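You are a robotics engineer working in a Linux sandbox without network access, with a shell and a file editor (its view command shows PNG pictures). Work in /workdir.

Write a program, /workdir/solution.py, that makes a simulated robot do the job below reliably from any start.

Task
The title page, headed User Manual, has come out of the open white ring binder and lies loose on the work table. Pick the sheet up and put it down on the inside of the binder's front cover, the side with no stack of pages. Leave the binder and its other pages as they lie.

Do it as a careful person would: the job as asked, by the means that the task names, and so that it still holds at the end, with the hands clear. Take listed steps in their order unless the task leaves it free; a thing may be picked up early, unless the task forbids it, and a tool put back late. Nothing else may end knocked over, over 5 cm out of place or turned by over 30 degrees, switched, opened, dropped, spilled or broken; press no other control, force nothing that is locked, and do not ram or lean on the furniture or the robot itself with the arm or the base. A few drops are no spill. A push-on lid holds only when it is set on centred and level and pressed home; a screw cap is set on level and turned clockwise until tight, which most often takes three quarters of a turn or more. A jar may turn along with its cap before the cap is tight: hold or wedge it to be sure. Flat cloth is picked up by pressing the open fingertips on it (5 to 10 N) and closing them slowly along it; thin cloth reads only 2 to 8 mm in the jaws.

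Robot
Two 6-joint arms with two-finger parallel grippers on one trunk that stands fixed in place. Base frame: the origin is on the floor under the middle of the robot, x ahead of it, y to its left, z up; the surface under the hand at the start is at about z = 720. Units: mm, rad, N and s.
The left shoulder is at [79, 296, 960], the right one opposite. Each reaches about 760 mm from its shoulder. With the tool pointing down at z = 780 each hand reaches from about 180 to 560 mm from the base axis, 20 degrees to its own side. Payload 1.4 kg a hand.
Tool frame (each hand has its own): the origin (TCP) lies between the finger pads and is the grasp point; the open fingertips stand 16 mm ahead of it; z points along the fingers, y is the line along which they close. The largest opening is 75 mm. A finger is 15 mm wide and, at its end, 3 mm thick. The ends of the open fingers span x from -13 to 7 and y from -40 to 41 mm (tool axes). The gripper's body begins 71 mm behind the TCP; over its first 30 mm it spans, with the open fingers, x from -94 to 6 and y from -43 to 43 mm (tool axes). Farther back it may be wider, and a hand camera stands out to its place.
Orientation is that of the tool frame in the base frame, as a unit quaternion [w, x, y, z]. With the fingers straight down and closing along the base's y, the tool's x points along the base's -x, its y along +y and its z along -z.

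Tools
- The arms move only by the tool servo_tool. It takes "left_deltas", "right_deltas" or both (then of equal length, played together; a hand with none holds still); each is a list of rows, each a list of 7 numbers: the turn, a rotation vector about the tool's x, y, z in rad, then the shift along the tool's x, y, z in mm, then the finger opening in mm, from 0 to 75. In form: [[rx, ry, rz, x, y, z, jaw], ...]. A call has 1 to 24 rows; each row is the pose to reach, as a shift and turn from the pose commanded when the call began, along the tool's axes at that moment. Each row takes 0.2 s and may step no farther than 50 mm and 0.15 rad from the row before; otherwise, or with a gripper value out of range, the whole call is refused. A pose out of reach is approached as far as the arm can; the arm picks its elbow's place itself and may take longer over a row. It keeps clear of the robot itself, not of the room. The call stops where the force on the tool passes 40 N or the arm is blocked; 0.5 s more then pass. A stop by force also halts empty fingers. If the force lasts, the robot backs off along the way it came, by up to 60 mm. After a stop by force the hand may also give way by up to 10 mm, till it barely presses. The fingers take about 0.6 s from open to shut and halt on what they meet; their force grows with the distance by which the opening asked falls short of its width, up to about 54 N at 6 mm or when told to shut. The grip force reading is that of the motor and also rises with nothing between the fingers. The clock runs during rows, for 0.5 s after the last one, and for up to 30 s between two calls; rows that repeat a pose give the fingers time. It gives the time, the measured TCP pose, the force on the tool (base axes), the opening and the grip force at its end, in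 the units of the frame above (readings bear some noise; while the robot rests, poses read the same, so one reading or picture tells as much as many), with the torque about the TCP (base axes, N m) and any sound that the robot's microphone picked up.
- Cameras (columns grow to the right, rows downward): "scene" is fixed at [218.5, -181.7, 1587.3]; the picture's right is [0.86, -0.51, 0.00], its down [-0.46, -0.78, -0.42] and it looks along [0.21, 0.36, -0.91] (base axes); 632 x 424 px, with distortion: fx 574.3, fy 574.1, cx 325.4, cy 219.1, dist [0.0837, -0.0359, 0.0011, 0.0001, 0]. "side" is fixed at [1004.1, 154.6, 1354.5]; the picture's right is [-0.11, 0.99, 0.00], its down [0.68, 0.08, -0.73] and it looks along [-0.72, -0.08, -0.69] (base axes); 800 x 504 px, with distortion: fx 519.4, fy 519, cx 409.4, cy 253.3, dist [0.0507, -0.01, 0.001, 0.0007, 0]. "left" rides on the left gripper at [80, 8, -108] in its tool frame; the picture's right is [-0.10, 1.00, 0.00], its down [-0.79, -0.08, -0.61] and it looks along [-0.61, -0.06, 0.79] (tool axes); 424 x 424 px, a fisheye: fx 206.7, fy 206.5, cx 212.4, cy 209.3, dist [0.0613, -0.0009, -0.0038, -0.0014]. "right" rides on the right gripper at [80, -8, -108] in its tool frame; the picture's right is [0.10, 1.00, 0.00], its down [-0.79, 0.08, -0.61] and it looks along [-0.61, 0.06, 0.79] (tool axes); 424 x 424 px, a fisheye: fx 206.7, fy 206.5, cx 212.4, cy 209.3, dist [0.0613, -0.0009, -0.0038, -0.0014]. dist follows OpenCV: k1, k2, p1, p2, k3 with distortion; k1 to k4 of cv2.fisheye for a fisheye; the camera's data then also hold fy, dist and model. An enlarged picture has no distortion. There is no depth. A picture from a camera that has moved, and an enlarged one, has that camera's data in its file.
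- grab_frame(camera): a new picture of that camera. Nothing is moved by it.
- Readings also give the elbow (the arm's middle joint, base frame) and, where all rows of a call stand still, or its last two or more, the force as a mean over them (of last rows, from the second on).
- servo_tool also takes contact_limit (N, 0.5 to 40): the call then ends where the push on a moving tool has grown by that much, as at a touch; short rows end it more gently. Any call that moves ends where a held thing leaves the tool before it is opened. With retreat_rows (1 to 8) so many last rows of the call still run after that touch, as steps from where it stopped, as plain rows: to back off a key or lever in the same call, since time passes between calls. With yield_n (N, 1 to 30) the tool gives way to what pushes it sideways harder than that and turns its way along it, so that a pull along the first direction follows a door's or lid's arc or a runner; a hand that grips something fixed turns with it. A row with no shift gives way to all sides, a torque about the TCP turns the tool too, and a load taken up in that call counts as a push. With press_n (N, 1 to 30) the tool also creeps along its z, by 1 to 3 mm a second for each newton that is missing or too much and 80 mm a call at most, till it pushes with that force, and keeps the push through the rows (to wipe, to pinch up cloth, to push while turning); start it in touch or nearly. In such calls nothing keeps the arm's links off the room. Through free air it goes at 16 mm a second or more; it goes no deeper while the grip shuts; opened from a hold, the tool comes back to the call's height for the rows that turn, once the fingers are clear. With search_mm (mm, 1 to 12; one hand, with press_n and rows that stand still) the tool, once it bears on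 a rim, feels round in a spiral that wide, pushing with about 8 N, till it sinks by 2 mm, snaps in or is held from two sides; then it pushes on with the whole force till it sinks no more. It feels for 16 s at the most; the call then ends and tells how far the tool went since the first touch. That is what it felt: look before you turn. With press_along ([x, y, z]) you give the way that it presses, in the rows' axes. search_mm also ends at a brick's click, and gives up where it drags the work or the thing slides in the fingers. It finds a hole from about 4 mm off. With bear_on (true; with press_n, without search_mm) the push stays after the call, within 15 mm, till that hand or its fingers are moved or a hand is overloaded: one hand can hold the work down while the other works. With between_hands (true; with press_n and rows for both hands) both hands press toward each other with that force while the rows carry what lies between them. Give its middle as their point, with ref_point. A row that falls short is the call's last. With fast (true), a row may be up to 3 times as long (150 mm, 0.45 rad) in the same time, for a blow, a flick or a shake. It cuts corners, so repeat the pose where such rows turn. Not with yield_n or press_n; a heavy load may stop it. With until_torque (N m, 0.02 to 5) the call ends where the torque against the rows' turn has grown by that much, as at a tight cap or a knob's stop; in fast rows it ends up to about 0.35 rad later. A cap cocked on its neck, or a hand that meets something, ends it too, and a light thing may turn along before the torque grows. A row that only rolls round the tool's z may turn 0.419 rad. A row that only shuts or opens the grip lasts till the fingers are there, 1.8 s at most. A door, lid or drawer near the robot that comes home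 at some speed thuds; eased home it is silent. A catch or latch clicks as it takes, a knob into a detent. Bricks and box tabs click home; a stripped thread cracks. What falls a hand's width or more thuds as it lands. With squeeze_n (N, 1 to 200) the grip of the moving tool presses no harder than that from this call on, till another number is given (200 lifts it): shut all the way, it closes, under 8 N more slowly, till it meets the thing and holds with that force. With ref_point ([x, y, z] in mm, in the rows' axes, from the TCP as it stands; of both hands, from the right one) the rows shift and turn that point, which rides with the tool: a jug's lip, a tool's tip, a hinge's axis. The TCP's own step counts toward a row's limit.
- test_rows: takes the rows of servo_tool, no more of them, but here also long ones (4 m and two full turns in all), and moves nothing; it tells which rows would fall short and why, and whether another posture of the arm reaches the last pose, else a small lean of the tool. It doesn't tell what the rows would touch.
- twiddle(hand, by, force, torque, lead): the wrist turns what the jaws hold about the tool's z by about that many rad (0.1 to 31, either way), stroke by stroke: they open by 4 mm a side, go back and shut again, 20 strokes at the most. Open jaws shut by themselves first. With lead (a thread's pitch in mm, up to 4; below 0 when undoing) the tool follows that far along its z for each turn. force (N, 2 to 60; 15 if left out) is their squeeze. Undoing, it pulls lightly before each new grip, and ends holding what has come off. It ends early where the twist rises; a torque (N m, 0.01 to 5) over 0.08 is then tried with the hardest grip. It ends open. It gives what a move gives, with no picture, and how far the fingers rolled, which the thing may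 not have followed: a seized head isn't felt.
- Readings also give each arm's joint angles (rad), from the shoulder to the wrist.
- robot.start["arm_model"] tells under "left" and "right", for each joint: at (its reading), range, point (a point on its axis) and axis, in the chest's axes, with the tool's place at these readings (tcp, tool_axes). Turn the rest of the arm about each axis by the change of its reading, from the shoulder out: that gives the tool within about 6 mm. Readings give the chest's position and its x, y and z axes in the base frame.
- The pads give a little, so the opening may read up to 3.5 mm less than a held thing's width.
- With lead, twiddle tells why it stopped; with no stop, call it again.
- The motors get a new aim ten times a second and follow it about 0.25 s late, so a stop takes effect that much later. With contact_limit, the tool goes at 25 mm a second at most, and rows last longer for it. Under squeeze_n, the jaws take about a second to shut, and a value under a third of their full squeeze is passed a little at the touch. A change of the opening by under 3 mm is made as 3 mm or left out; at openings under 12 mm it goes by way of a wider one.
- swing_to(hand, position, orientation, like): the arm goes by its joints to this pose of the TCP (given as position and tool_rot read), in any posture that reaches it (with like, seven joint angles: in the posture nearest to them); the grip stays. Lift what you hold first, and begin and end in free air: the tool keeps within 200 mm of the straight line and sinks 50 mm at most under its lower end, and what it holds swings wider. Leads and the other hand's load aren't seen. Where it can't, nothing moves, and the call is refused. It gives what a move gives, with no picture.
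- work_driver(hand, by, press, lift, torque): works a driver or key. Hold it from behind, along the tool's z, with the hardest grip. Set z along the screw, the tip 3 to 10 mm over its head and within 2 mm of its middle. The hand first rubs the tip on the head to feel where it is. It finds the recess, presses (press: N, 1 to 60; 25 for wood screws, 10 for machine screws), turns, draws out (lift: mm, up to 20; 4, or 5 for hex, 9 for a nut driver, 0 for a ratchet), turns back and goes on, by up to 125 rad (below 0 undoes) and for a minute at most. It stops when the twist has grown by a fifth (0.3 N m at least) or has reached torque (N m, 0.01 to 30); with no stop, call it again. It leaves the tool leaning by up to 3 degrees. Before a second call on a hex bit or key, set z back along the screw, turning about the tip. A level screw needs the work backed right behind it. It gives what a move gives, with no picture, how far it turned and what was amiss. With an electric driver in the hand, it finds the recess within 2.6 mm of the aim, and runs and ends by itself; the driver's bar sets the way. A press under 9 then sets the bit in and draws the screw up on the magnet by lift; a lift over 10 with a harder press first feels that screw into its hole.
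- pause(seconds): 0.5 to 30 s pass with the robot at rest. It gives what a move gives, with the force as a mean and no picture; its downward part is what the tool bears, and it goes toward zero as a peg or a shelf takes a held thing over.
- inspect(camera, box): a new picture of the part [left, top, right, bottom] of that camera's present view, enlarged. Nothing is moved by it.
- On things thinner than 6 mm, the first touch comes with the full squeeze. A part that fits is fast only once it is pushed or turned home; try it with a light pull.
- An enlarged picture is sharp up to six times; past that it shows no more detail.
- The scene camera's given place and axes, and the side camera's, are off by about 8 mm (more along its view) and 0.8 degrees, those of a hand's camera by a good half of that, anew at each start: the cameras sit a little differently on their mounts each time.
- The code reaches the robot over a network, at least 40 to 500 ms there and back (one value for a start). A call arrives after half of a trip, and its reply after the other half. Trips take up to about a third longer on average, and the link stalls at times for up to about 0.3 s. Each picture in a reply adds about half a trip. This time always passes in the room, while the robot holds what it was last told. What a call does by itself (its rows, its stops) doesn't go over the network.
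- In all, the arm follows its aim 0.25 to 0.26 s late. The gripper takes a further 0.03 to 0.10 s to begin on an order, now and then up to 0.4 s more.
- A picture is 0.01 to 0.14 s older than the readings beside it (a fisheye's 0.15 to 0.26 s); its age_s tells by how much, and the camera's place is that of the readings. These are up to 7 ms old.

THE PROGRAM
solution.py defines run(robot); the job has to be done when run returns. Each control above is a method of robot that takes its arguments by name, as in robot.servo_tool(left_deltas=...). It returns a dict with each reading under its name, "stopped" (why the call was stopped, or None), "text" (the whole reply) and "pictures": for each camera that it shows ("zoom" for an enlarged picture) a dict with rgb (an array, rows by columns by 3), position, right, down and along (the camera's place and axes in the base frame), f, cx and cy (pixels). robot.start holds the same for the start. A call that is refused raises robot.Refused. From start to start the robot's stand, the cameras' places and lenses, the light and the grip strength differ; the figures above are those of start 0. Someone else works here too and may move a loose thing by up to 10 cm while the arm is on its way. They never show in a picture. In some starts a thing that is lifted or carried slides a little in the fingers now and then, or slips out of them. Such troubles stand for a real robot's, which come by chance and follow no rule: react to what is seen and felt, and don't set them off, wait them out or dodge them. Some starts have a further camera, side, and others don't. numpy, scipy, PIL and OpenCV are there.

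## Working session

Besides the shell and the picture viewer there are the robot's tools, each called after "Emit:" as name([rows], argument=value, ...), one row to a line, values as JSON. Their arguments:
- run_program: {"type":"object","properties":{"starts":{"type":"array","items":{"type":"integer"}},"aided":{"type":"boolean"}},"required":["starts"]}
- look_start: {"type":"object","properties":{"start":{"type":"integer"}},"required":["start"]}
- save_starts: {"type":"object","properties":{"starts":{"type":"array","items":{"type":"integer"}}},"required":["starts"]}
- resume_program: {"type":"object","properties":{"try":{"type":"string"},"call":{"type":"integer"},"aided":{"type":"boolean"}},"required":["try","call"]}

Start 0 reads:
time_s: 0.0
left_position: [321.0, 231.3, 974.5]
left_tool_rot: [0.001, -0.001, 1.0, 0.003]
left_force: [-0.5, 0.1, -0.3]
left_wrist_torque: [0.01, 0.02, 0.01]
left_finger_gap: 74.9
left_gripper_force: 0.1
left_joint angles: [0.225, 0.154, 0.0, 1.681, 1.306, 1.576, 0.227]
left_elbow: [119.2, 287.1, 1221.0]
right_position: [322.4, -80.9, 944.3]
right_tool_rot: [0.0, -0.002, 1.0, 0.004]
right_force: [-0.3, 0.2, 0.3]
right_wrist_torque: [-0.03, 0.01, 0.01]
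right_finger_gap: 74.9
right_gripper_force: 0.0
right_joint angles: [0.618, 0.403, 0.0, 1.478, 1.253, 1.564, 0.613]
right_elbow: [161.0, -228.1, 1202.8]
chest position: [-0.0, -0.1, 960.0]
chest axes: [[1.0, 0.0004, 0.0], [-0.0004, 1.0, 0.0], [0.0, 0.0, 1.0]]
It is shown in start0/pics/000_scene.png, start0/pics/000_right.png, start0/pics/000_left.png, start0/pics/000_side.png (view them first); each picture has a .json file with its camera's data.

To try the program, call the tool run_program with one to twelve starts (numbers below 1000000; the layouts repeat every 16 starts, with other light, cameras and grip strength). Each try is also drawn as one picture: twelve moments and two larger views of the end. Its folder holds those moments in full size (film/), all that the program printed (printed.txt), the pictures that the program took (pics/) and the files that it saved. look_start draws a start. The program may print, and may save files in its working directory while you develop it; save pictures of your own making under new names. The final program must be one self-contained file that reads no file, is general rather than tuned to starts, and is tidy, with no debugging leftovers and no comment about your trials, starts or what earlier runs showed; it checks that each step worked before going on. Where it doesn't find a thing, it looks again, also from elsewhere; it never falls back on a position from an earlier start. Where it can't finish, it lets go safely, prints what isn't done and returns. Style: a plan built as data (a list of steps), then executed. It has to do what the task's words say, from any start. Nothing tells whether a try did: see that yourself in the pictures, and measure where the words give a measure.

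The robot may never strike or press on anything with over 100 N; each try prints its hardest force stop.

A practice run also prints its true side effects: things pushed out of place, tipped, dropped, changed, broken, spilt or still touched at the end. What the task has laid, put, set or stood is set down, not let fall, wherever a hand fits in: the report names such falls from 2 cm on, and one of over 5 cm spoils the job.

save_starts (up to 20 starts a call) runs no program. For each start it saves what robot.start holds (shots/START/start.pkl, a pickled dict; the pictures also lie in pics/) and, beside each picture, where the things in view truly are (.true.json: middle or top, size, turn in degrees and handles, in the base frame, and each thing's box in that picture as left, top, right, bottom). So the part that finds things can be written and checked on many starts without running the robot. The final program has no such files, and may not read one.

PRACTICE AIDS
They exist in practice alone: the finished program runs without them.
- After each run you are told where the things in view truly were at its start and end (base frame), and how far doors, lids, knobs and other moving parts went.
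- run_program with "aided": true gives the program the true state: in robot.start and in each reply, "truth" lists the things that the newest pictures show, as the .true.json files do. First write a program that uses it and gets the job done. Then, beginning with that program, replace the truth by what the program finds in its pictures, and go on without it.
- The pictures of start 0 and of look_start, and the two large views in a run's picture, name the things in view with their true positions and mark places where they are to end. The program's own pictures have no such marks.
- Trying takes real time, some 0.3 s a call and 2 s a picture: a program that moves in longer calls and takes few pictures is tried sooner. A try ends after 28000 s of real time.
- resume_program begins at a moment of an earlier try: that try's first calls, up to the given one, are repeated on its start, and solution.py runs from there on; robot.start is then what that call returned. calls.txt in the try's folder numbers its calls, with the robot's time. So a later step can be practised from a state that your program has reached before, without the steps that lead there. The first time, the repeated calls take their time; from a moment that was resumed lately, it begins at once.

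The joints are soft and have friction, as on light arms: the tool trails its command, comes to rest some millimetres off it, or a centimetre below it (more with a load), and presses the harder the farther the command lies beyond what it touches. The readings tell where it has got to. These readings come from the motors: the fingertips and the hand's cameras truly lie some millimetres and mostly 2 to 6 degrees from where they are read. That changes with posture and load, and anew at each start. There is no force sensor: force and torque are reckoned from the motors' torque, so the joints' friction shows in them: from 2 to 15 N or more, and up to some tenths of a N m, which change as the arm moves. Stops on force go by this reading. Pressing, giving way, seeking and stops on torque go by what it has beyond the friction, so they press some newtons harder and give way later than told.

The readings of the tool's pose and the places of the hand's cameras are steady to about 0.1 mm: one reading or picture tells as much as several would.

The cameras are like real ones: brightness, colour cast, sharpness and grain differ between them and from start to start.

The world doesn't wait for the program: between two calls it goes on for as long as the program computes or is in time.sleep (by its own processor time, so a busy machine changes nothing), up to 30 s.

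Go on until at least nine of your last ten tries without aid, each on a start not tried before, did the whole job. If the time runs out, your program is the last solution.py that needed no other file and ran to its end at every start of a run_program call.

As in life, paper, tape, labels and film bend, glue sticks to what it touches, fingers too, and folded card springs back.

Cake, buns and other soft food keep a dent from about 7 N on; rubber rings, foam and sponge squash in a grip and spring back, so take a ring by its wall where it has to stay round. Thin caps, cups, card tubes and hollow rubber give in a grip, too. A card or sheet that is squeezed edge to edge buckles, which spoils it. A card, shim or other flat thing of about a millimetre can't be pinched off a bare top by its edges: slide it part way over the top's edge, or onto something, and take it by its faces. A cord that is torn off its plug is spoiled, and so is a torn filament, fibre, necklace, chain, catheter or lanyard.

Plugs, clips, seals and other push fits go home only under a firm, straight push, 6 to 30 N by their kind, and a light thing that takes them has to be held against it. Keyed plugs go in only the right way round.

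```bash
cd /workdir; ls -laR . | head -50; for f in start0/pics/*.json; do echo $f; cat $f; echo; done; nproc; free -g; python3 -V; python3 -c "import cv2, scipy, numpy; print(cv2.__version__, scipy.__version__, numpy.__version__)"
```

```text
.:
total 16
drwxr-xr-x  4 agent agent 4096 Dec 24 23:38 .
drwxr-xr-x 22 root  root  4096 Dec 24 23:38 ..
drwxr-xr-x  2 agent agent 4096 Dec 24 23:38 pics
drwxr-xr-x  3 agent agent 4096 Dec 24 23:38 start0

./pics:
total 8
drwxr-xr-x 2 agent agent 4096 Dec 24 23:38 .
drwxr-xr-x 4 agent agent 4096 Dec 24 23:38 ..

./start0:
total 12
drwxr-xr-x 3 agent agent 4096 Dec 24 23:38 .
drwxr-xr-x 4 agent agent 4096 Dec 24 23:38 ..
drwxr-xr-x 2 agent agent 4096 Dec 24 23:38 pics

./start0/pics:
total 1256
drwxr-xr-x 2 agent agent   4096 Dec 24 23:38 .
drwxr-xr-x 3 agent agent   4096 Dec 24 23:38 ..
-rw-r--r-- 1 agent agent    273 Jan  1  1970 000_left.json
-rw-r--r-- 1 agent agent 220614 Jan  1  1970 000_left.png
-rw-r--r-- 1 agent agent    274 Jan  1  1970 000_right.json
-rw-r--r-- 1 agent agent 230320 Jan  1  1970 000_right.png
-rw-r--r-- 1 agent agent    274 Jan  1  1970 000_scene.json
-rw-r--r-- 1 agent agent 363661 Jan  1  1970 000_scene.png
-rw-r--r-- 1 agent agent    270 Jan  1  1970 000_side.json
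-rw-r--r-- 1 agent agent 441180 Jan  1  1970 000_side.png
start0/pics/000_left.json
{"position": [240.8, 238.7, 1082.3], "right": [0.0955, 0.9954, 0.0037], "down": [0.7862, -0.0777, 0.6131], "along": [0.6106, -0.0557, -0.79], "f": 206.7, "cx": 212.4, "cy": 209.3, "fy": 206.5, "dist": [0.0613, -0.0009, -0.0038, -0.0014], "model": "fisheye", "age_s": 0.218}
start0/pics/000_right.json
{"position": [243.1, -90.7, 1052.4], "right": [-0.1012, 0.9949, 0.0082], "down": [0.7869, 0.0749, 0.6125], "along": [0.6088, 0.0685, -0.7904], "f": 206.7, "cx": 212.4, "cy": 209.3, "fy": 206.5, "dist": [0.0613, -0.0009, -0.0038, -0.0014], "model": "fisheye", "age_s": 0.199}
start0/pics/000_scene.json
{"position": [218.5, -181.7, 1587.3], "right": [0.8625, -0.506, 0.0], "down": [-0.4597, -0.7836, -0.4179], "along": [0.2114, 0.3604, -0.9085], "f": 574.3, "cx": 325.4, "cy": 219.1, "fy": 574.1, "dist": [0.0837, -0.0359, 0.0011, 0.0001, 0], "model": "radial", "age_s": 0.024}
start0/pics/000_side.json
{"position": [1004.1, 154.6, 1354.5], "right": [-0.1135, 0.9935, 0.0], "down": [0.683, 0.078, -0.7262], "along": [-0.7215, -0.0825, -0.6874], "f": 519.4, "cx": 409.4, "cy": 253.3, "fy": 519.0, "dist": [0.0507, -0.01, 0.001, 0.0007, 0], "model": "radial", "age_s": 0.026}
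2
               total        used        free      shared  buff/cache   available
Mem:               3           0           3           0           0           3
Swap:              0           0           0
Python 3.13.15
4.12.0 1.16.1 2.3.5
```

View /workdir/start0/pics/000_scene.png

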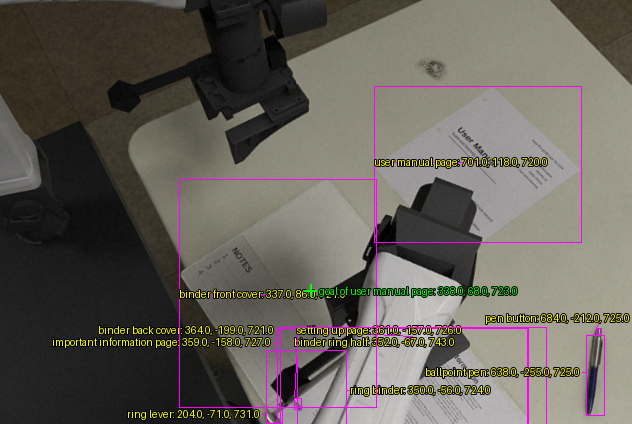

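View /workdir/start0/pics/000_side.png

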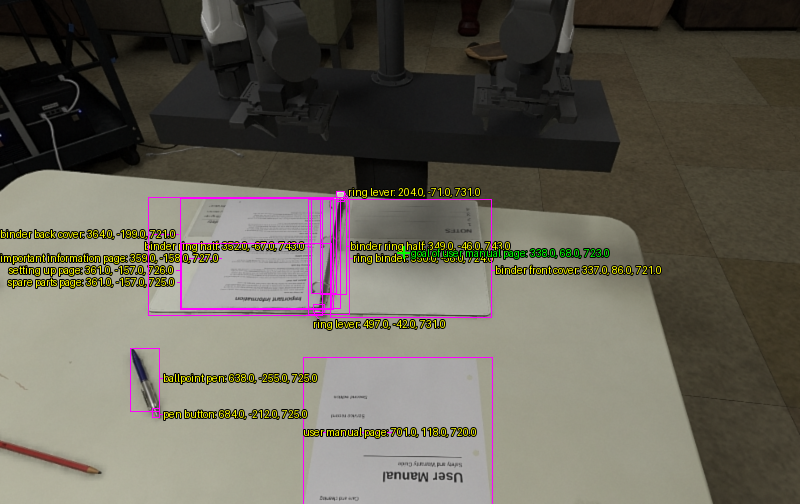

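View /workdir/start0/pics/000_left.png

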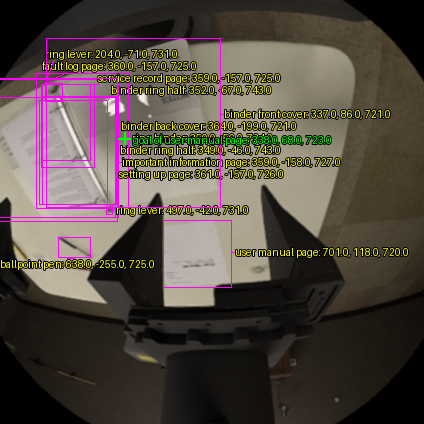

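View /workdir/start0/pics/000_right.png

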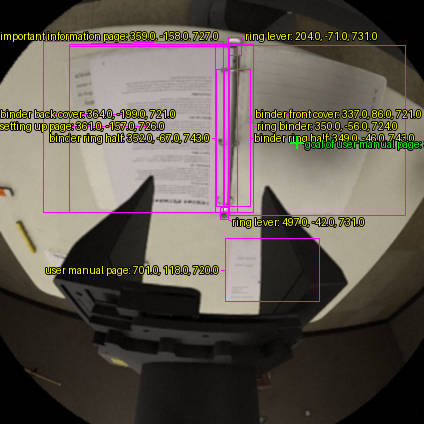

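Emit:
save_starts(starts=[0,1,2,3,4,5,6,7,8,9,10,11,12,13,14,15])

```text
shots/0: start.pkl, pics/000_scene.true.json, pics/000_right.true.json, pics/000_left.true.json, pics/000_side.true.json
shots/1: start.pkl, pics/000_scene.true.json, pics/000_right.true.json, pics/000_left.true.json, pics/000_side.true.json
shots/2: start.pkl, pics/000_scene.true.json, pics/000_right.true.json, pics/000_left.true.json, pics/000_side.true.json
shots/3: start.pkl, pics/000_scene.true.json, pics/000_right.true.json, pics/000_left.true.json, pics/000_side.true.json
shots/4: start.pkl, pics/000_scene.true.json, pics/000_right.true.json, pics/000_left.true.json, pics/000_side.true.json
shots/5: start.pkl, pics/000_scene.true.json, pics/000_right.true.json, pics/000_left.true.json, pics/000_side.true.json
shots/6: start.pkl, pics/000_scene.true.json, pics/000_right.true.json, pics/000_left.true.json, pics/000_side.true.json
shots/7: start.pkl, pics/000_scene.true.json, pics/000_right.true.json, pics/000_left.true.json, pics/000_side.true.json
shots/8: start.pkl, pics/000_scene.true.json, pics/000_right.true.json, pics/000_left.true.json, pics/000_side.true.json
shots/9: start.pkl, pics/000_scene.true.json, pics/000_right.true.json, pics/000_left.true.json, pics/000_side.true.json
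shots/10: start.pkl, pics/000_scene.true.json, pics/000_right.true.json, pics/000_left.true.json, pics/000_side.true.json
shots/11: start.pkl, pics/000_scene.true.json, pics/000_right.true.json, pics/000_left.true.json, pics/000_side.true.json
shots/12: start.pkl, pics/000_scene.true.json, pics/000_right.true.json, pics/000_left.true.json, pics/000_side.true.json
shots/13: start.pkl, pics/000_scene.true.json, pics/000_right.true.json, pics/000_left.true.json, pics/000_side.true.json
shots/14: start.pkl, pics/000_scene.true.json, pics/000_right.true.json, pics/000_left.true.json, pics/000_side.true.json
shots/15: start.pkl, pics/000_scene.true.json, pics/000_right.true.json, pics/000_left.true.json, pics/000_side.true.json
```

```bash
cd /workdir; ls shots/0 shots/0/pics; cat shots/0/pics/000_side.true.json; echo; python3 -c "
import pickle
d=pickle.load(open('shots/0/start.pkl','rb'))
for k,v in d.items():
    if k=='pictures':
        for c,p in v.items(): print(c,{a:(b if a!='rgb' else b.shape) for a,b in p.items()})
    else: print(k,repr(v))
"
```

```text
shots/0:
pics
start.pkl

shots/0/pics:
000_left.json
000_left.png
000_left.true.json
000_right.json
000_right.png
000_right.true.json
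000_scene.json
000_scene.png
000_scene.true.json
000_side.json
000_side.png
000_side.true.json
{"time_s": 0.0, "things": [{"name": "user manual page", "centre": [701.0, 118.0, 720.0], "corners": [[552.0, 203.0, 720.0], [574.0, -12.0, 720.0], [851.0, 17.0, 720.0], [829.0, 232.0, 720.0]], "top_z": 721.0, "own_corners": [[552.0, 203.0, 720.0], [574.0, -12.0, 720.0], [851.0, 17.0, 720.0], [829.0, 232.0, 720.0]], "lies_open": 1.0, "box": [303, 357, 492, 510]}, {"name": "open front cover of the binder", "top": [338.0, 68.0, 723.0], "size": [220.0, 280.0], "yaw": 96.0}, {"name": "binder ring half", "centre": [352.0, -67.0, 743.0], "moves": "turns", "axis": [1.0, 0.1, 0.0], "pivot": [351.0, -65.0, 726.0], "now": -0.0, "shut_open": [0.0, 20.0], "box": [311, 197, 336, 293]}, {"name": "binder ring half", "centre": [349.0, -46.0, 743.0], "moves": "turns", "axis": [-1.0, -0.1, 0.0], "pivot": [350.0, -47.0, 726.0], "now": -0.0, "shut_open": [0.0, 20.0], "box": [320, 197, 346, 294]}, {"name": "ring binder", "centre": [350.0, -56.0, 724.0], "size": [34.0, 292.0, 8.0], "yaw": 96.0, "tilt": 0, "foot_top_z": [720.0, 729.0], "box": [308, 199, 349, 314]}, {"name": "important information page", "centre": [359.0, -158.0, 727.0], "corners": [[211.0, -71.0, 732.0], [231.0, -286.0, 725.0], [509.0, -261.0, 725.0], [489.0, -46.0, 732.0]], "top_z": 732.0, "own_corners": [[211.0, -71.0, 732.0], [231.0, -286.0, 725.0], [509.0, -261.0, 725.0], [489.0, -46.0, 732.0]], "lies_open": 1.0, "box": [180, 197, 340, 308]}, {"name": "setting up page", "centre": [361.0, -157.0, 726.0], "corners": [[212.0, -72.0, 731.0], [233.0, -287.0, 725.0], [511.0, -259.0, 725.0], [490.0, -44.0, 731.0]], "top_z": 731.0, "own_corners": [[212.0, -72.0, 731.0], [233.0, -287.0, 725.0], [511.0, -259.0, 725.0], [490.0, -44.0, 731.0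]], "lies_open": 1.0, "box": [180, 198, 333, 309]}, {"name": "service record page", "centre": [359.0, -157.0, 725.0], "corners": [[212.0, -70.0, 731.0], [231.0, -285.0, 724.0], [509.0, -260.0, 724.0], [489.0, -45.0, 730.0]], "top_z": 731.0, "own_corners": [[212.0, -70.0, 731.0], [231.0, -285.0, 724.0], [509.0, -260.0, 724.0], [489.0, -45.0, 730.0]], "lies_open": 1.0}, {"name": "spare parts page", "centre": [361.0, -157.0, 725.0], "corners": [[212.0, -72.0, 730.0], [234.0, -287.0, 724.0], [512.0, -258.0, 724.0], [490.0, -43.0, 730.0]], "top_z": 731.0, "own_corners": [[212.0, -72.0, 730.0], [234.0, -287.0, 724.0], [512.0, -258.0, 724.0], [490.0, -43.0, 730.0]], "lies_open": 1.0, "box": [181, 243, 331, 309]}, {"name": "fault log page", "centre": [360.0, -157.0, 725.0], "corners": [[211.0, -70.0, 729.0], [231.0, -285.0, 724.0], [509.0, -260.0, 724.0], [489.0, -45.0, 729.0]], "top_z": 730.0, "own_corners": [[211.0, -70.0, 729.0], [231.0, -285.0, 724.0], [509.0, -260.0, 724.0], [489.0, -45.0, 729.0]], "lies_open": 1.0}, {"name": "ring lever", "centre": [204.0, -71.0, 731.0], "handles": [[200.0, -71.0, 734.0]], "moves": "turns", "axis": [0.1, -1.0, 0.0], "pivot": [210.0, -70.0, 725.0], "now": -0.0, "shut_open": [0.0, 40.0], "box": [336, 191, 344, 201]}, {"name": "binder back cover", "centre": [364.0, -199.0, 721.0], "handles": [[376.0, -319.0, 721.0]], "moves": "turns", "axis": [-1.0, -0.1, 0.0], "pivot": [352.0, -74.0, 723.0], "now": 0.0, "shut_open": [97.0, 0.0], "box": [148, 197, 322, 315]}, {"name": "ring lever", "centre": [497.0, -42.0, 731.0], "handles": [[501.0, -42.0, 734.0]], "moves": "turns", "axis": [-0.1, 1.0, 0.0], "pivot": [491.0, -43.0, 725.0], "now": -0.0, "shut_open": [0.0, 40.0], "box": [313, 304, 324, 312]}, {"name": "binder front cover", "centre": [337.0, 86.0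, 721.0], "handles": [[325.0, 206.0, 721.0]], "moves": "turns", "axis": [1.0, 0.1, 0.0], "pivot": [349.0, -38.0, 723.0], "now": 0.0, "shut_open": [97.0, 0.0], "box": [330, 199, 491, 317]}, {"name": "ballpoint pen", "centre": [638.0, -255.0, 725.0], "size": [116.0, 13.0, 10.0], "yaw": 41.0, "tilt": 0, "foot_top_z": [720.0, 730.0], "box": [130, 348, 159, 411]}, {"name": "pen button", "centre": [684.0, -212.0, 725.0], "moves": "slides", "axis": [-0.75, -0.66, 0.0], "now": -0.0, "shut_open": [0.0, 6.0], "box": [152, 408, 159, 417]}]}
stopped None
text 'time_s: 0.0\nleft_position: [321.0, 231.3, 974.5]\nleft_tool_rot: [0.001, -0.001, 1.0, 0.003]\nleft_force: [-0.5, 0.1, -0.3]\nleft_wrist_torque: [0.01, 0.02, 0.01]\nleft_finger_gap: 74.9\nleft_gripper_force: 0.1\nleft_joint angles: [0.225, 0.154, 0.0, 1.681, 1.306, 1.576, 0.227]\nleft_elbow: [119.2, 287.1, 1221.0]\nright_position: [322.4, -80.9, 944.3]\nright_tool_rot: [0.0, -0.002, 1.0, 0.004]\nright_force: [-0.3, 0.2, 0.3]\nright_wrist_torque: [-0.03, 0.01, 0.01]\nright_finger_gap: 74.9\nright_gripper_force: 0.0\nright_joint angles: [0.618, 0.403, 0.0, 1.478, 1.253, 1.564, 0.613]\nright_elbow: [161.0, -228.1, 1202.8]\nchest position: [-0.0, -0.1, 960.0]\nchest axes: [[1.0, 0.0004, 0.0], [-0.0004, 1.0, 0.0], [0.0, 0.0, 1.0]]'
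time_s 0.0
left_position [321.0, 231.3, 974.5]
left_tool_rot [0.001, -0.001, 1.0, 0.003]
left_force [-0.5, 0.1, -0.3]
left_wrist_torque [0.01, 0.02, 0.01]
left_finger_gap 74.9
left_gripper_force 0.1
left_joint angles [0.225, 0.154, 0.0, 1.681, 1.306, 1.576, 0.227]
left_elbow [119.2, 287.1, 1221.0]
right_position [322.4, -80.9, 944.3]
right_tool_rot [0.0, -0.002, 1.0, 0.004]
right_force [-0.3, 0.2, 0.3]
right_wrist_torque [-0.03, 0.01, 0.01]
right_finger_gap 74.9
right_gripper_force 0.0
right_joint angles [0.618, 0.403, 0.0, 1.478, 1.253, 1.564, 0.613]
right_elbow [161.0, -228.1, 1202.8]
chest position [-0.0, -0.1, 960.0]
chest axes [[1.0, 0.0004, 0.0], [-0.0004, 1.0, 0.0], [0.0, 0.0, 1.0]]
scene {'position': array([ 218.5, -181.7, 1587.3]), 'right': array([ 0.8625, -0.506 ,  0.    ]), 'down': array([-0.4597, -0.7836, -0.4179]), 'along': array([ 0.2114,  0.3604, -0.9085]), 'f': 574.3, 'cx': 325.4, 'cy': 219.1, 'fy': 574.1, 'dist': array([ 0.0837, -0.0359,  0.0011,  0.0001,  0.    ]), 'model': 'radial', 'age_s': 0.024, 'rgb': (424, 632, 3)}
right {'position': array([ 243.1,  -90.7, 1052.4]), 'right': array([-0.1012,  0.9949,  0.0082]), 'down': array([0.7869, 0.0749, 0.6125]), 'along': array([ 0.6088,  0.0685, -0.7904]), 'f': 206.7, 'cx': 212.4, 'cy': 209.3, 'fy': 206.5, 'dist': array([ 0.0613, -0.0009, -0.0038, -0.0014]), 'model': 'fisheye', 'age_s': 0.199, 'rgb': (424, 424, 3)}
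left {'position': array([ 240.8,  238.7, 1082.3]), 'right': array([0.0955, 0.9954, 0.0037]), 'down': array([ 0.7862, -0.0777,  0.6131]), 'along': array([ 0.6106, -0.0557, -0.79  ]), 'f': 206.7, 'cx': 212.4, 'cy': 209.3, 'fy': 206.5, 'dist': array([ 0.0613, -0.0009, -0.0038, -0.0014]), 'model': 'fisheye', 'age_s': 0.218, 'rgb': (424, 424, 3)}
side {'position': array([1004.1,  154.6, 1354.5]), 'right': array([-0.1135,  0.9935,  0.    ]), 'down': array([ 0.683 ,  0.078 , -0.7262]), 'along': array([-0.7215, -0.0825, -0.6874]), 'f': 519.4, 'cx': 409.4, 'cy': 253.3, 'fy': 519.0, 'dist': array([ 0.0507, -0.01  ,  0.001 ,  0.0007,  0.    ]), 'model': 'radial', 'age_s': 0.026, 'rgb': (504, 800, 3)}
arm_model {'left': {'at': [0.22462, 0.15324, 0.0, 1.68145, 1.30568, 1.57603, 0.22637], 'range': [[-2.58309, 3.01942], [-1.53589, 2.05949], [0.0, 0.0], [0.03491, 3.05433], [-1.53589, 1.53589], [0.03491, 3.10669], [-2.05949, 2.05949]], 'point': [[60.0, 300.0, -40.9], [79.5, 295.5, 0.0], [79.5, 295.5, 0.0], [118.8, 286.5, 260.9], [364.6, 230.4, 254.9], [403.2, 221.6, 180.9], [364.8, 230.6, 145.6]], 'axis': [[0.0, 0.0, -1.0], [0.2227, 0.9749, 0.0], [0.0, 0.0, 0.0], [0.2227, 0.9749, 0.0], [0.2227, 0.9749, 0.0], [0.9749, -0.2227, 0.0011], [-0.0022, -0.0049, 1.0]], 'slides': [False, False, False, False, False, False, False], 'tcp': [321.1, 231.1, 14.5], 'tool_axes': [[-1.0, -0.0018, -0.0023], [-0.0018, 1.0, 0.0049], [0.0022, 0.0049, -1.0]]}, 'right': {'at': [0.61697, 0.40369, 0.0, 1.47864, 1.25384, 1.56329, 0.61313], 'range': [[-2.58309, 3.01942], [-1.53589, 2.05949], [0.0, 0.0], [0.03491, 3.05433], [-1.53589, 1.53589], [0.03491, 3.10669], [-2.05949, 2.05949]], 'point': [[60.0, -300.0, -40.9], [76.3, -288.4, 0.0], [76.3, -288.4, 0.0], [160.9, -228.4, 242.8], [366.1, -82.8, 224.8], [398.6, -59.8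, 151.1], [366.4, -82.3, 115.5]], 'axis': [[0.0, 0.0, 1.0], [-0.5786, 0.8156, 0.0], [0.0, 0.0, 0.0], [-0.5786, 0.8156, 0.0], [-0.5786, 0.8156, 0.0], [-0.8156, -0.5786, -0.0055], [0.0001, 0.0093, -1.0]], 'slides': [False, False, False, False, False, False, False], 'tcp': [322.4, -81.2, -15.5], 'tool_axes': [[-1.0, -0.0038, -0.0002], [-0.0038, 1.0, 0.0093], [0.0001, 0.0093, -1.0]]}}
```

```bash
cd /workdir; cat > summ.py <<'E'
import pickle,json,glob,sys,numpy as np
for s in map(int,sys.argv[1:]):
    d=pickle.load(open(f'shots/{s}/start.pkl','rb'))
    th={}
    for f in glob.glob(f'shots/{s}/pics/*.true.json'):
        for t in json.load(open(f))['things']: th[t['name']]=t
    p=th.get('user manual page'); c=th.get('open front cover of the binder'); b=th.get('ring binder')
    C=np.array(p['own_corners']); 
    a=C[2]-C[1]
    print(s,list(d['pictures']),'page',p['centre'],'long dir',round(np.degrees(np.arctan2(a[1],a[0]))),'top',p['top_z'],'| goal',c['top'],c['yaw'],c['size'],'| ring',b['centre'], 'L',d['left_position'],'R',d['right_position'])
    print('     ',[ (n,t.get('centre')) for n,t in th.items() if 'page' not in n and 'binder' not in n and 'ring' not in n], d['pictures']['scene']['position'],d['chest position'])
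E
python3 summ.py $(seq 0 15)
python3 -c "
from PIL import Image
import numpy as np
for k in range(2):
    im=Image.new('RGB',(632*3,424*3))
    for i in range(8):
        im.paste(Image.open(f'shots/{k*8+i}/pics/000_scene.png'),(632*(i%3),424*(i//3)))
    im.save(f'm_scene{k}.png')
    im=Image.new('RGB',(632*3,400*3))
    for i in range(8):
        im.paste(Image.open(f'shots/{k*8+i}/pics/000_side.png').resize((632,398)),(632*(i%3),400*(i//3)))
    im.save(f'm_side{k}.png')
"
```

```text
0 ['scene', 'right', 'left', 'side'] page [701.0, 118.0, 720.0] long dir 6 top 721.0 | goal [338.0, 68.0, 723.0] 96.0 [220.0, 280.0] | ring [350.0, -56.0, 724.0] L [321.0, 231.3, 974.5] R [322.4, -80.9, 944.3]
      [('ballpoint pen', [638.0, -255.0, 725.0]), ('pen button', [684.0, -212.0, 725.0])] [ 218.5 -181.7 1587.3] [-0.0, -0.1, 960.0]
1 ['scene', 'right', 'left', 'side'] page [651.0, 168.0, 720.0] long dir 6 top 721.0 | goal [288.0, 118.0, 723.0] 96.0 [220.0, 280.0] | ring [300.0, -7.0, 724.0] L [338.3, 323.6, 972.3] R [329.7, -46.5, 907.7]
      [('ballpoint pen', [588.0, -205.0, 725.0])] [ 596.2   10.1 1596.5] [0.1, 0.1, 959.8]
2 ['scene', 'right', 'left', 'side'] page [701.0, 218.0, 720.0] long dir 6 top 721.0 | goal [338.0, 168.0, 723.0] 96.0 [220.0, 280.0] | ring [350.0, 43.0, 724.0] L [299.5, 315.2, 1003.8] R [271.4, 6.6, 881.1]
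      [('ballpoint pen', [638.0, -155.0, 725.0])] [ 228.3  -37.1 1600.2] [-0.0, -0.0, 960.0]
3 ['scene', 'right', 'left', 'side'] page [751.0, 168.0, 720.0] long dir 6 top 721.0 | goal [388.0, 118.0, 723.0] 96.0 [220.0, 280.0] | ring [400.0, -6.0, 724.0] L [314.7, 239.9, 998.9] R [264.4, -63.3, 1004.6]
      [] [ 114.2   47.4 1954.1] [-0.1, 0.0, 960.0]
4 ['scene', 'right', 'left', 'side'] page [701.0, 118.0, 720.0] long dir 6 top 721.0 | goal [338.0, 68.0, 723.0] 96.0 [220.0, 280.0] | ring [350.0, -57.0, 724.0] L [327.4, 222.7, 919.5] R [329.4, -47.1, 903.3]
      [] [ 236.6   38.7 1632.1] [0.1, 0.1, 960.0]
5 ['scene', 'right', 'left', 'side'] page [651.0, 168.0, 720.0] long dir 6 top 721.0 | goal [288.0, 118.0, 723.0] 96.0 [220.0, 280.0] | ring [300.0, -6.0, 724.0] L [336.3, 278.8, 931.9] R [273.2, -19.6, 924.7]
      [('ballpoint pen', [588.0, -205.0, 725.0])] [ 155.   149.9 1622.7] [0.1, 0.0, 960.1]
6 ['scene', 'right', 'left', 'side'] page [701.0, 218.0, 720.0] long dir 6 top 721.0 | goal [338.0, 168.0, 723.0] 96.0 [220.0, 280.0] | ring [350.0, 44.0, 724.0] L [391.7, 306.5, 913.3] R [270.0, -36.1, 929.2]
      [('ballpoint pen', [638.0, -155.0, 725.0])] [ 312.1  150.5 1647.8] [0.2, 0.0, 960.0]
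7 ['scene', 'right', 'left', 'side'] page [751.0, 168.0, 720.0] long dir 6 top 721.0 | goal [388.0, 118.0, 723.0] 96.0 [220.0, 280.0] | ring [400.0, -7.0, 724.0] L [325.6, 290.1, 1003.4] R [271.5, -27.6, 982.1]
      [] [ 234.1  211.2 1614.4] [-0.1, -0.0, 960.1]
8 ['scene', 'right', 'left', 'side'] page [701.0, 118.0, 720.0] long dir 6 top 721.0 | goal [338.0, 68.0, 723.0] 96.0 [220.0, 280.0] | ring [350.0, -57.0, 724.0] L [344.7, 191.3, 932.6] R [326.3, -64.1, 920.3]
      [('ballpoint pen', [638.0, -255.0, 725.0])] [ 495.5   84.5 1645.3] [0.0, -0.0, 960.1]
9 ['scene', 'right', 'left', 'side'] page [651.0, 168.0, 720.0] long dir 6 top 721.0 | goal [288.0, 118.0, 723.0] 96.0 [220.0, 280.0] | ring [300.0, -7.0, 724.0] L [302.3, 292.3, 965.1] R [268.8, -42.6, 957.9]
      [('ballpoint pen', [588.0, -205.0, 725.0])] [ 192.8  153.4 1631.7] [0.0, -0.0, 960.0]
10 ['scene', 'right', 'left', 'side'] page [701.0, 218.0, 720.0] long dir 6 top 721.0 | goal [338.0, 168.0, 723.0] 96.0 [220.0, 280.0] | ring [350.0, 43.0, 724.0] L [310.2, 247.7, 999.5] R [273.3, -9.8, 880.4]
      [('ballpoint pen', [638.0, -155.0, 725.0])] [ 741.   384.3 1921.6] [-0.0, -0.0, 960.1]
11 ['scene', 'right', 'left', 'side'] page [751.0, 168.0, 720.0] long dir 6 top 721.0 | goal [388.0, 118.0, 723.0] 96.0 [220.0, 280.0] | ring [400.0, -6.0, 724.0] L [389.4, 331.8, 909.0] R [268.4, -47.1, 957.1]
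      [] [ 228.    71.5 1613.2] [-0.1, -0.1, 959.9]
12 ['scene', 'right', 'left', 'side'] page [651.0, 168.0, 720.0] long dir 6 top 721.0 | goal [288.0, 118.0, 723.0] 96.0 [220.0, 280.0] | ring [300.0, -7.0, 724.0] L [327.0, 222.9, 986.8] R [328.8, -63.3, 943.1]
      [('ballpoint pen', [588.0, -205.0, 725.0]), ('pen button', [634.0, -162.0, 725.0])] [  67.2   99.9 1601.1] [0.0, -0.2, 959.8]
13 ['scene', 'right', 'left', 'side'] page [701.0, 218.0, 720.0] long dir 6 top 721.0 | goal [338.0, 168.0, 723.0] 96.0 [220.0, 280.0] | ring [350.0, 43.0, 724.0] L [360.3, 308.7, 936.0] R [273.3, -3.1, 881.1]
      [('ballpoint pen', [638.0, -155.0, 725.0])] [ 435.9  253.2 1642. ] [-0.0, 0.0, 960.0]
14 ['scene', 'right', 'left', 'side'] page [751.0, 168.0, 720.0] long dir 6 top 721.0 | goal [388.0, 118.0, 723.0] 96.0 [220.0, 280.0] | ring [400.0, -6.0, 724.0] L [383.9, 258.7, 935.2] R [270.6, -40.4, 964.5]
      [] [ 170.4  -98.2 1948.5] [-0.0, 0.0, 959.9]
15 ['scene', 'right', 'left', 'side'] page [751.0, 168.0, 720.0] long dir 6 top 721.0 | goal [388.0, 118.0, 723.0] 96.0 [220.0, 280.0] | ring [400.0, -6.0, 724.0] L [354.8, 274.8, 962.0] R [268.5, -42.1, 969.1]
      [] [ 284.5   13.7 1624.5] [-0.0, -0.1, 959.9]
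```

View /workdir/m_scene0.png

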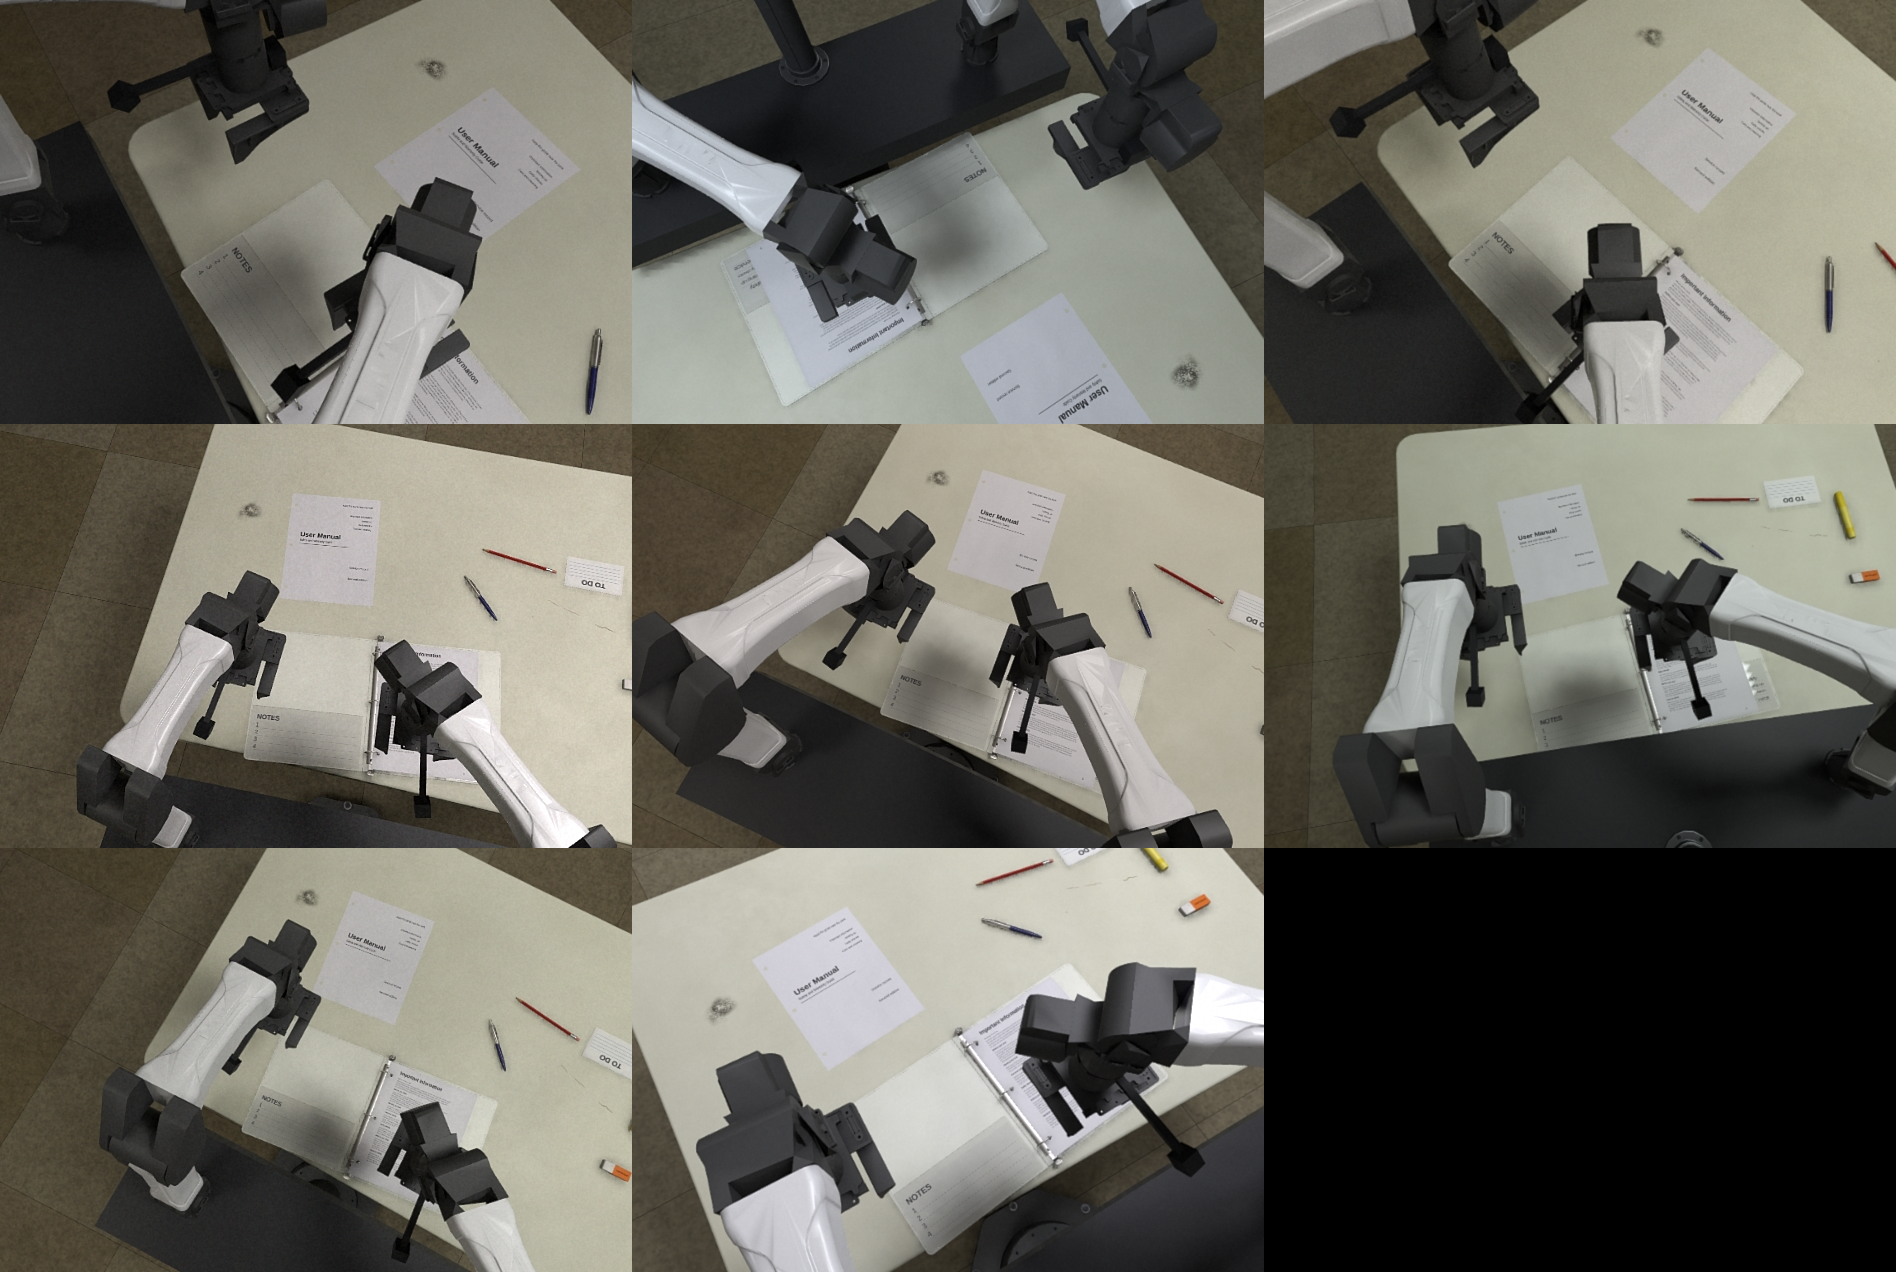

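View /workdir/m_side0.png

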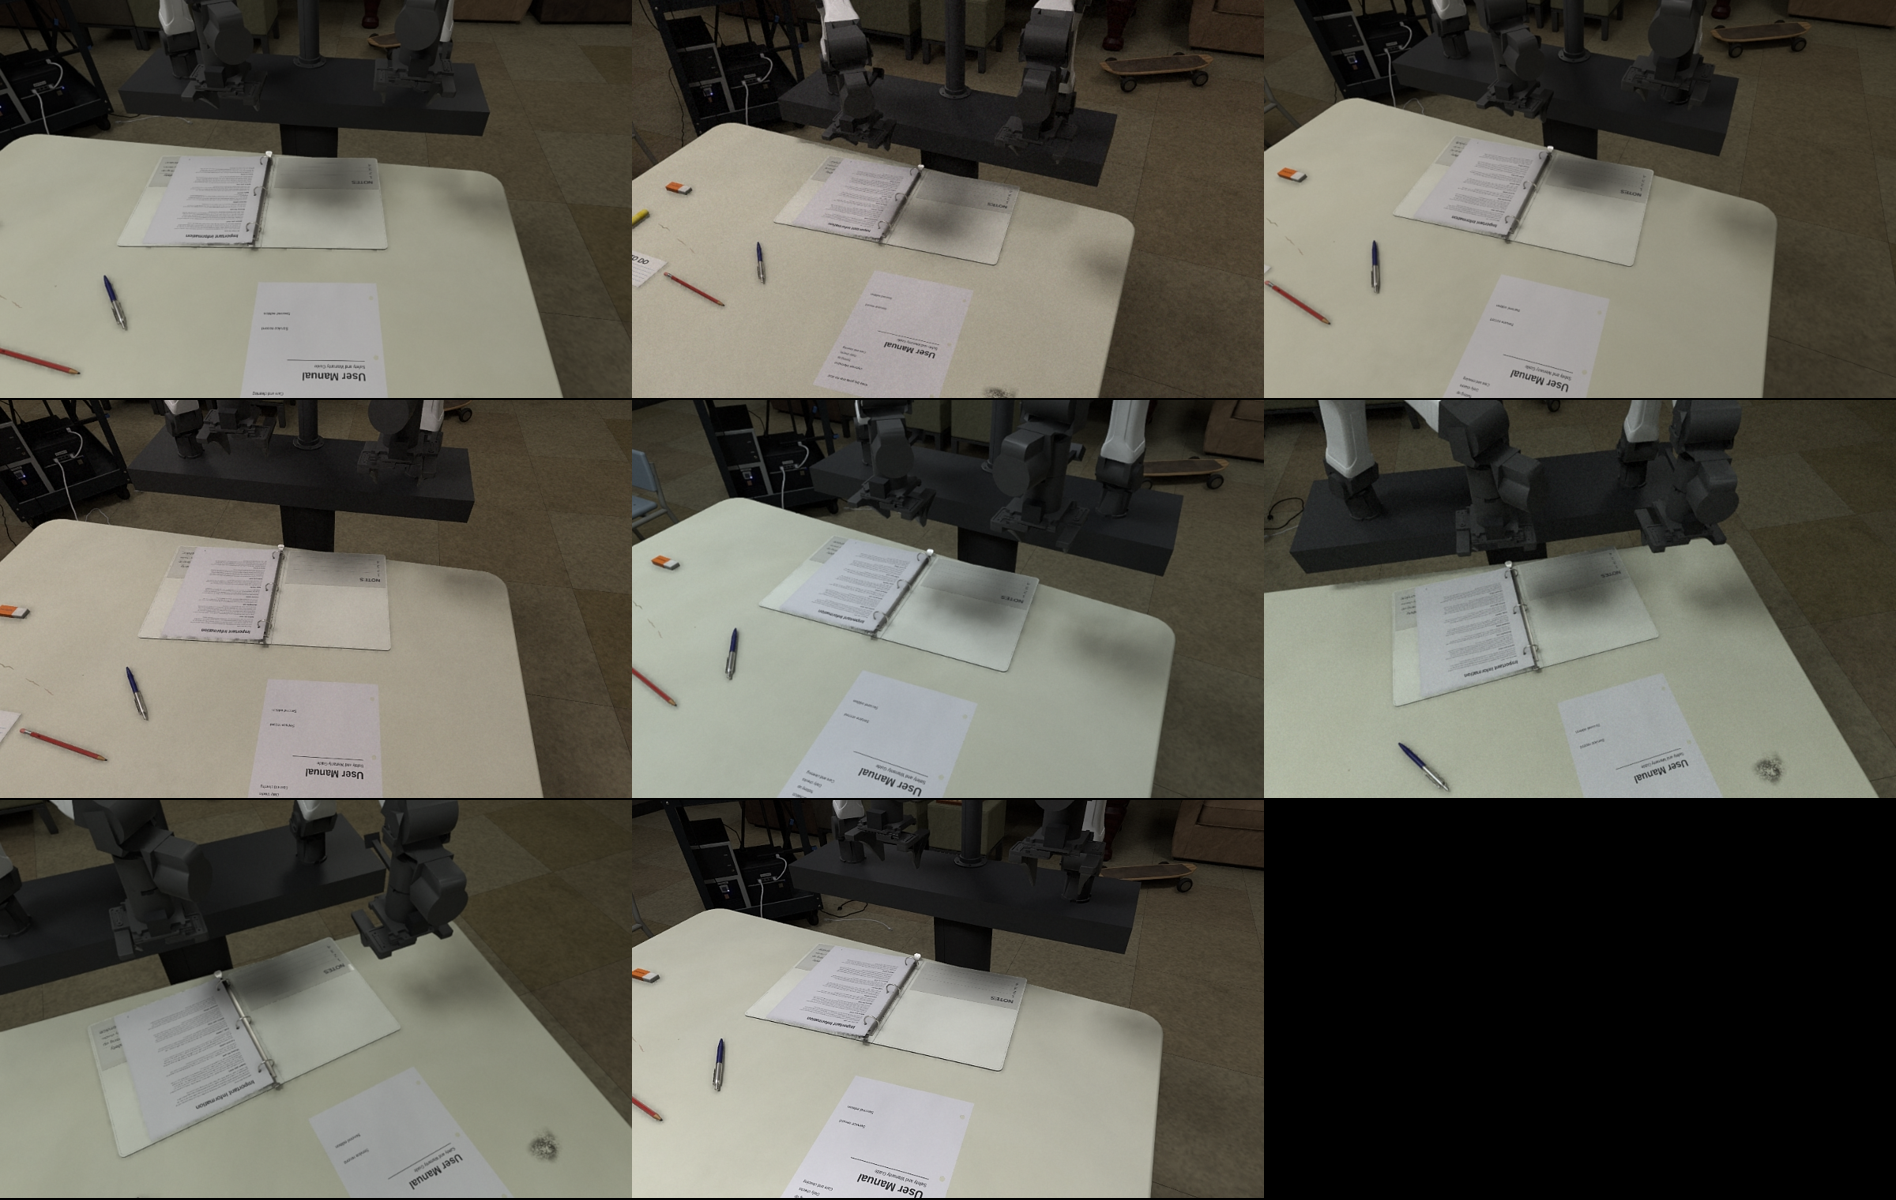

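```bash
cd /workdir; cat > lib.py <<'E'
import numpy as np, cv2
from scipy.spatial.transform import Rotation as Rot
from scipy.optimize import least_squares
def project(cam,P):
    P=np.asarray(P,float); d=P-np.asarray(cam['position'])
    x=d@np.asarray(cam['right']);y=d@np.asarray(cam['down']);z=d@np.asarray(cam['along'])
    k=cam.get('dist'); fy=cam.get('fy',cam['f'])
    if cam.get('model')=='fisheye':
        r=np.hypot(x,y)+1e-9; t=np.arctan2(r,z); t2=t*t
        td=t*(1+t2*(k[0]+t2*(k[1]+t2*(k[2]+t2*k[3])))); u=x/r*td; v=y/r*td
        ok=t<1.35
    else:
        ok=z>1; z=np.maximum(z,1); u=x/z; v=y/z
        if k is not None:
            r2=u*u+v*v; ok&=r2<1.3; g=1+r2*(k[0]+r2*(k[1]+r2*k[4]))
            u,v=u*g+2*k[2]*u*v+k[3]*(r2+2*u*u), v*g+k[2]*(r2+2*v*v)+2*k[3]*u*v
    return np.stack([np.where(ok,cam['f']*u+cam['cx'],-9),np.where(ok,fy*v+cam['cy'],-9)],-1)
def top_view(cam,z=720,x0=50,x1=1050,y0=-450,y1=650,mm=2.0):
    xs=np.arange(x1,x0,-mm); ys=np.arange(y1,y0,-mm)
    X,Y=np.meshgrid(xs,ys,indexing='ij')
    uv=project(cam,np.stack([X,Y,np.full_like(X,z)],-1)).astype(np.float32)
    return cv2.remap(cam['rgb'],uv[...,0],uv[...,1],cv2.INTER_LINEAR)
class Arm:
    def __init__(s,m,chest=(0,0,960)):
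        s.at=np.array(m['at']);s.rng=np.array(m['range']);s.pt=np.array(m['point']);s.ax=np.array(m['axis']);s.tcp=np.array(m['tcp']);s.R=np.array(m['tool_axes']).T;s.c=np.array(chest,float)
        s.idx=[i for i in range(7) if s.rng[i,1]>s.rng[i,0]]
    def fk(s,q,pts=False):
        R=np.eye(3);t=np.zeros(3);P=[]
        for i in s.idx:
            P.append(R@s.pt[i]+t+s.c)
            Q=Rot.from_rotvec(s.ax[i]/np.linalg.norm(s.ax[i])*(q[i]-s.at[i])).as_matrix()
            t=t+R@(s.pt[i]-Q@s.pt[i]);R=R@Q
        if pts: return np.array(P)
        return R@s.tcp+t+s.c,R@s.R
    def ik(s,p,R,q0=None):
        q0=s.at if q0 is None else np.array(q0)
        def f(v):
            q=np.zeros(7);q[s.idx]=v;a,B=s.fk(q)
            return np.r_[a-p,200*Rot.from_matrix(B@R.T).as_rotvec()]
        lo,hi=s.rng[s.idx].T
        r=least_squares(f,np.clip(q0[s.idx],lo+1e-3,hi-1e-3),bounds=(lo,hi))
        q=np.zeros(7);q[s.idx]=r.x
        return q,np.linalg.norm(r.fun)
E
python3 - <<'E'
from lib import *
import pickle
from PIL import Image
ims=[]
for s in [3,5,10,14]:
    d=pickle.load(open(f'shots/{s}/start.pkl','rb'))
    row=[]
    for c in ['scene','side','left']:
        im=top_view(d['pictures'][c]).copy()
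        for x in range(100,1050,100): cv2.line(im,(0,(1050-x)//2),(8,(1050-x)//2),(255,0,0)); cv2.putText(im,str(x),(10,(1050-x)//2+4),0,.35,(255,255,0))
        for y in range(-400,650,100): cv2.line(im,((650-y)//2,0),((650-y)//2,8),(255,0,0)); cv2.putText(im,str(y),((650-y)//2-10,18),0,.35,(255,255,0))
        row.append(im)
    ims.append(np.hstack(row))
Image.fromarray(np.vstack(ims[:3])).save('tv.png')
E
```

```text
(no output)
```

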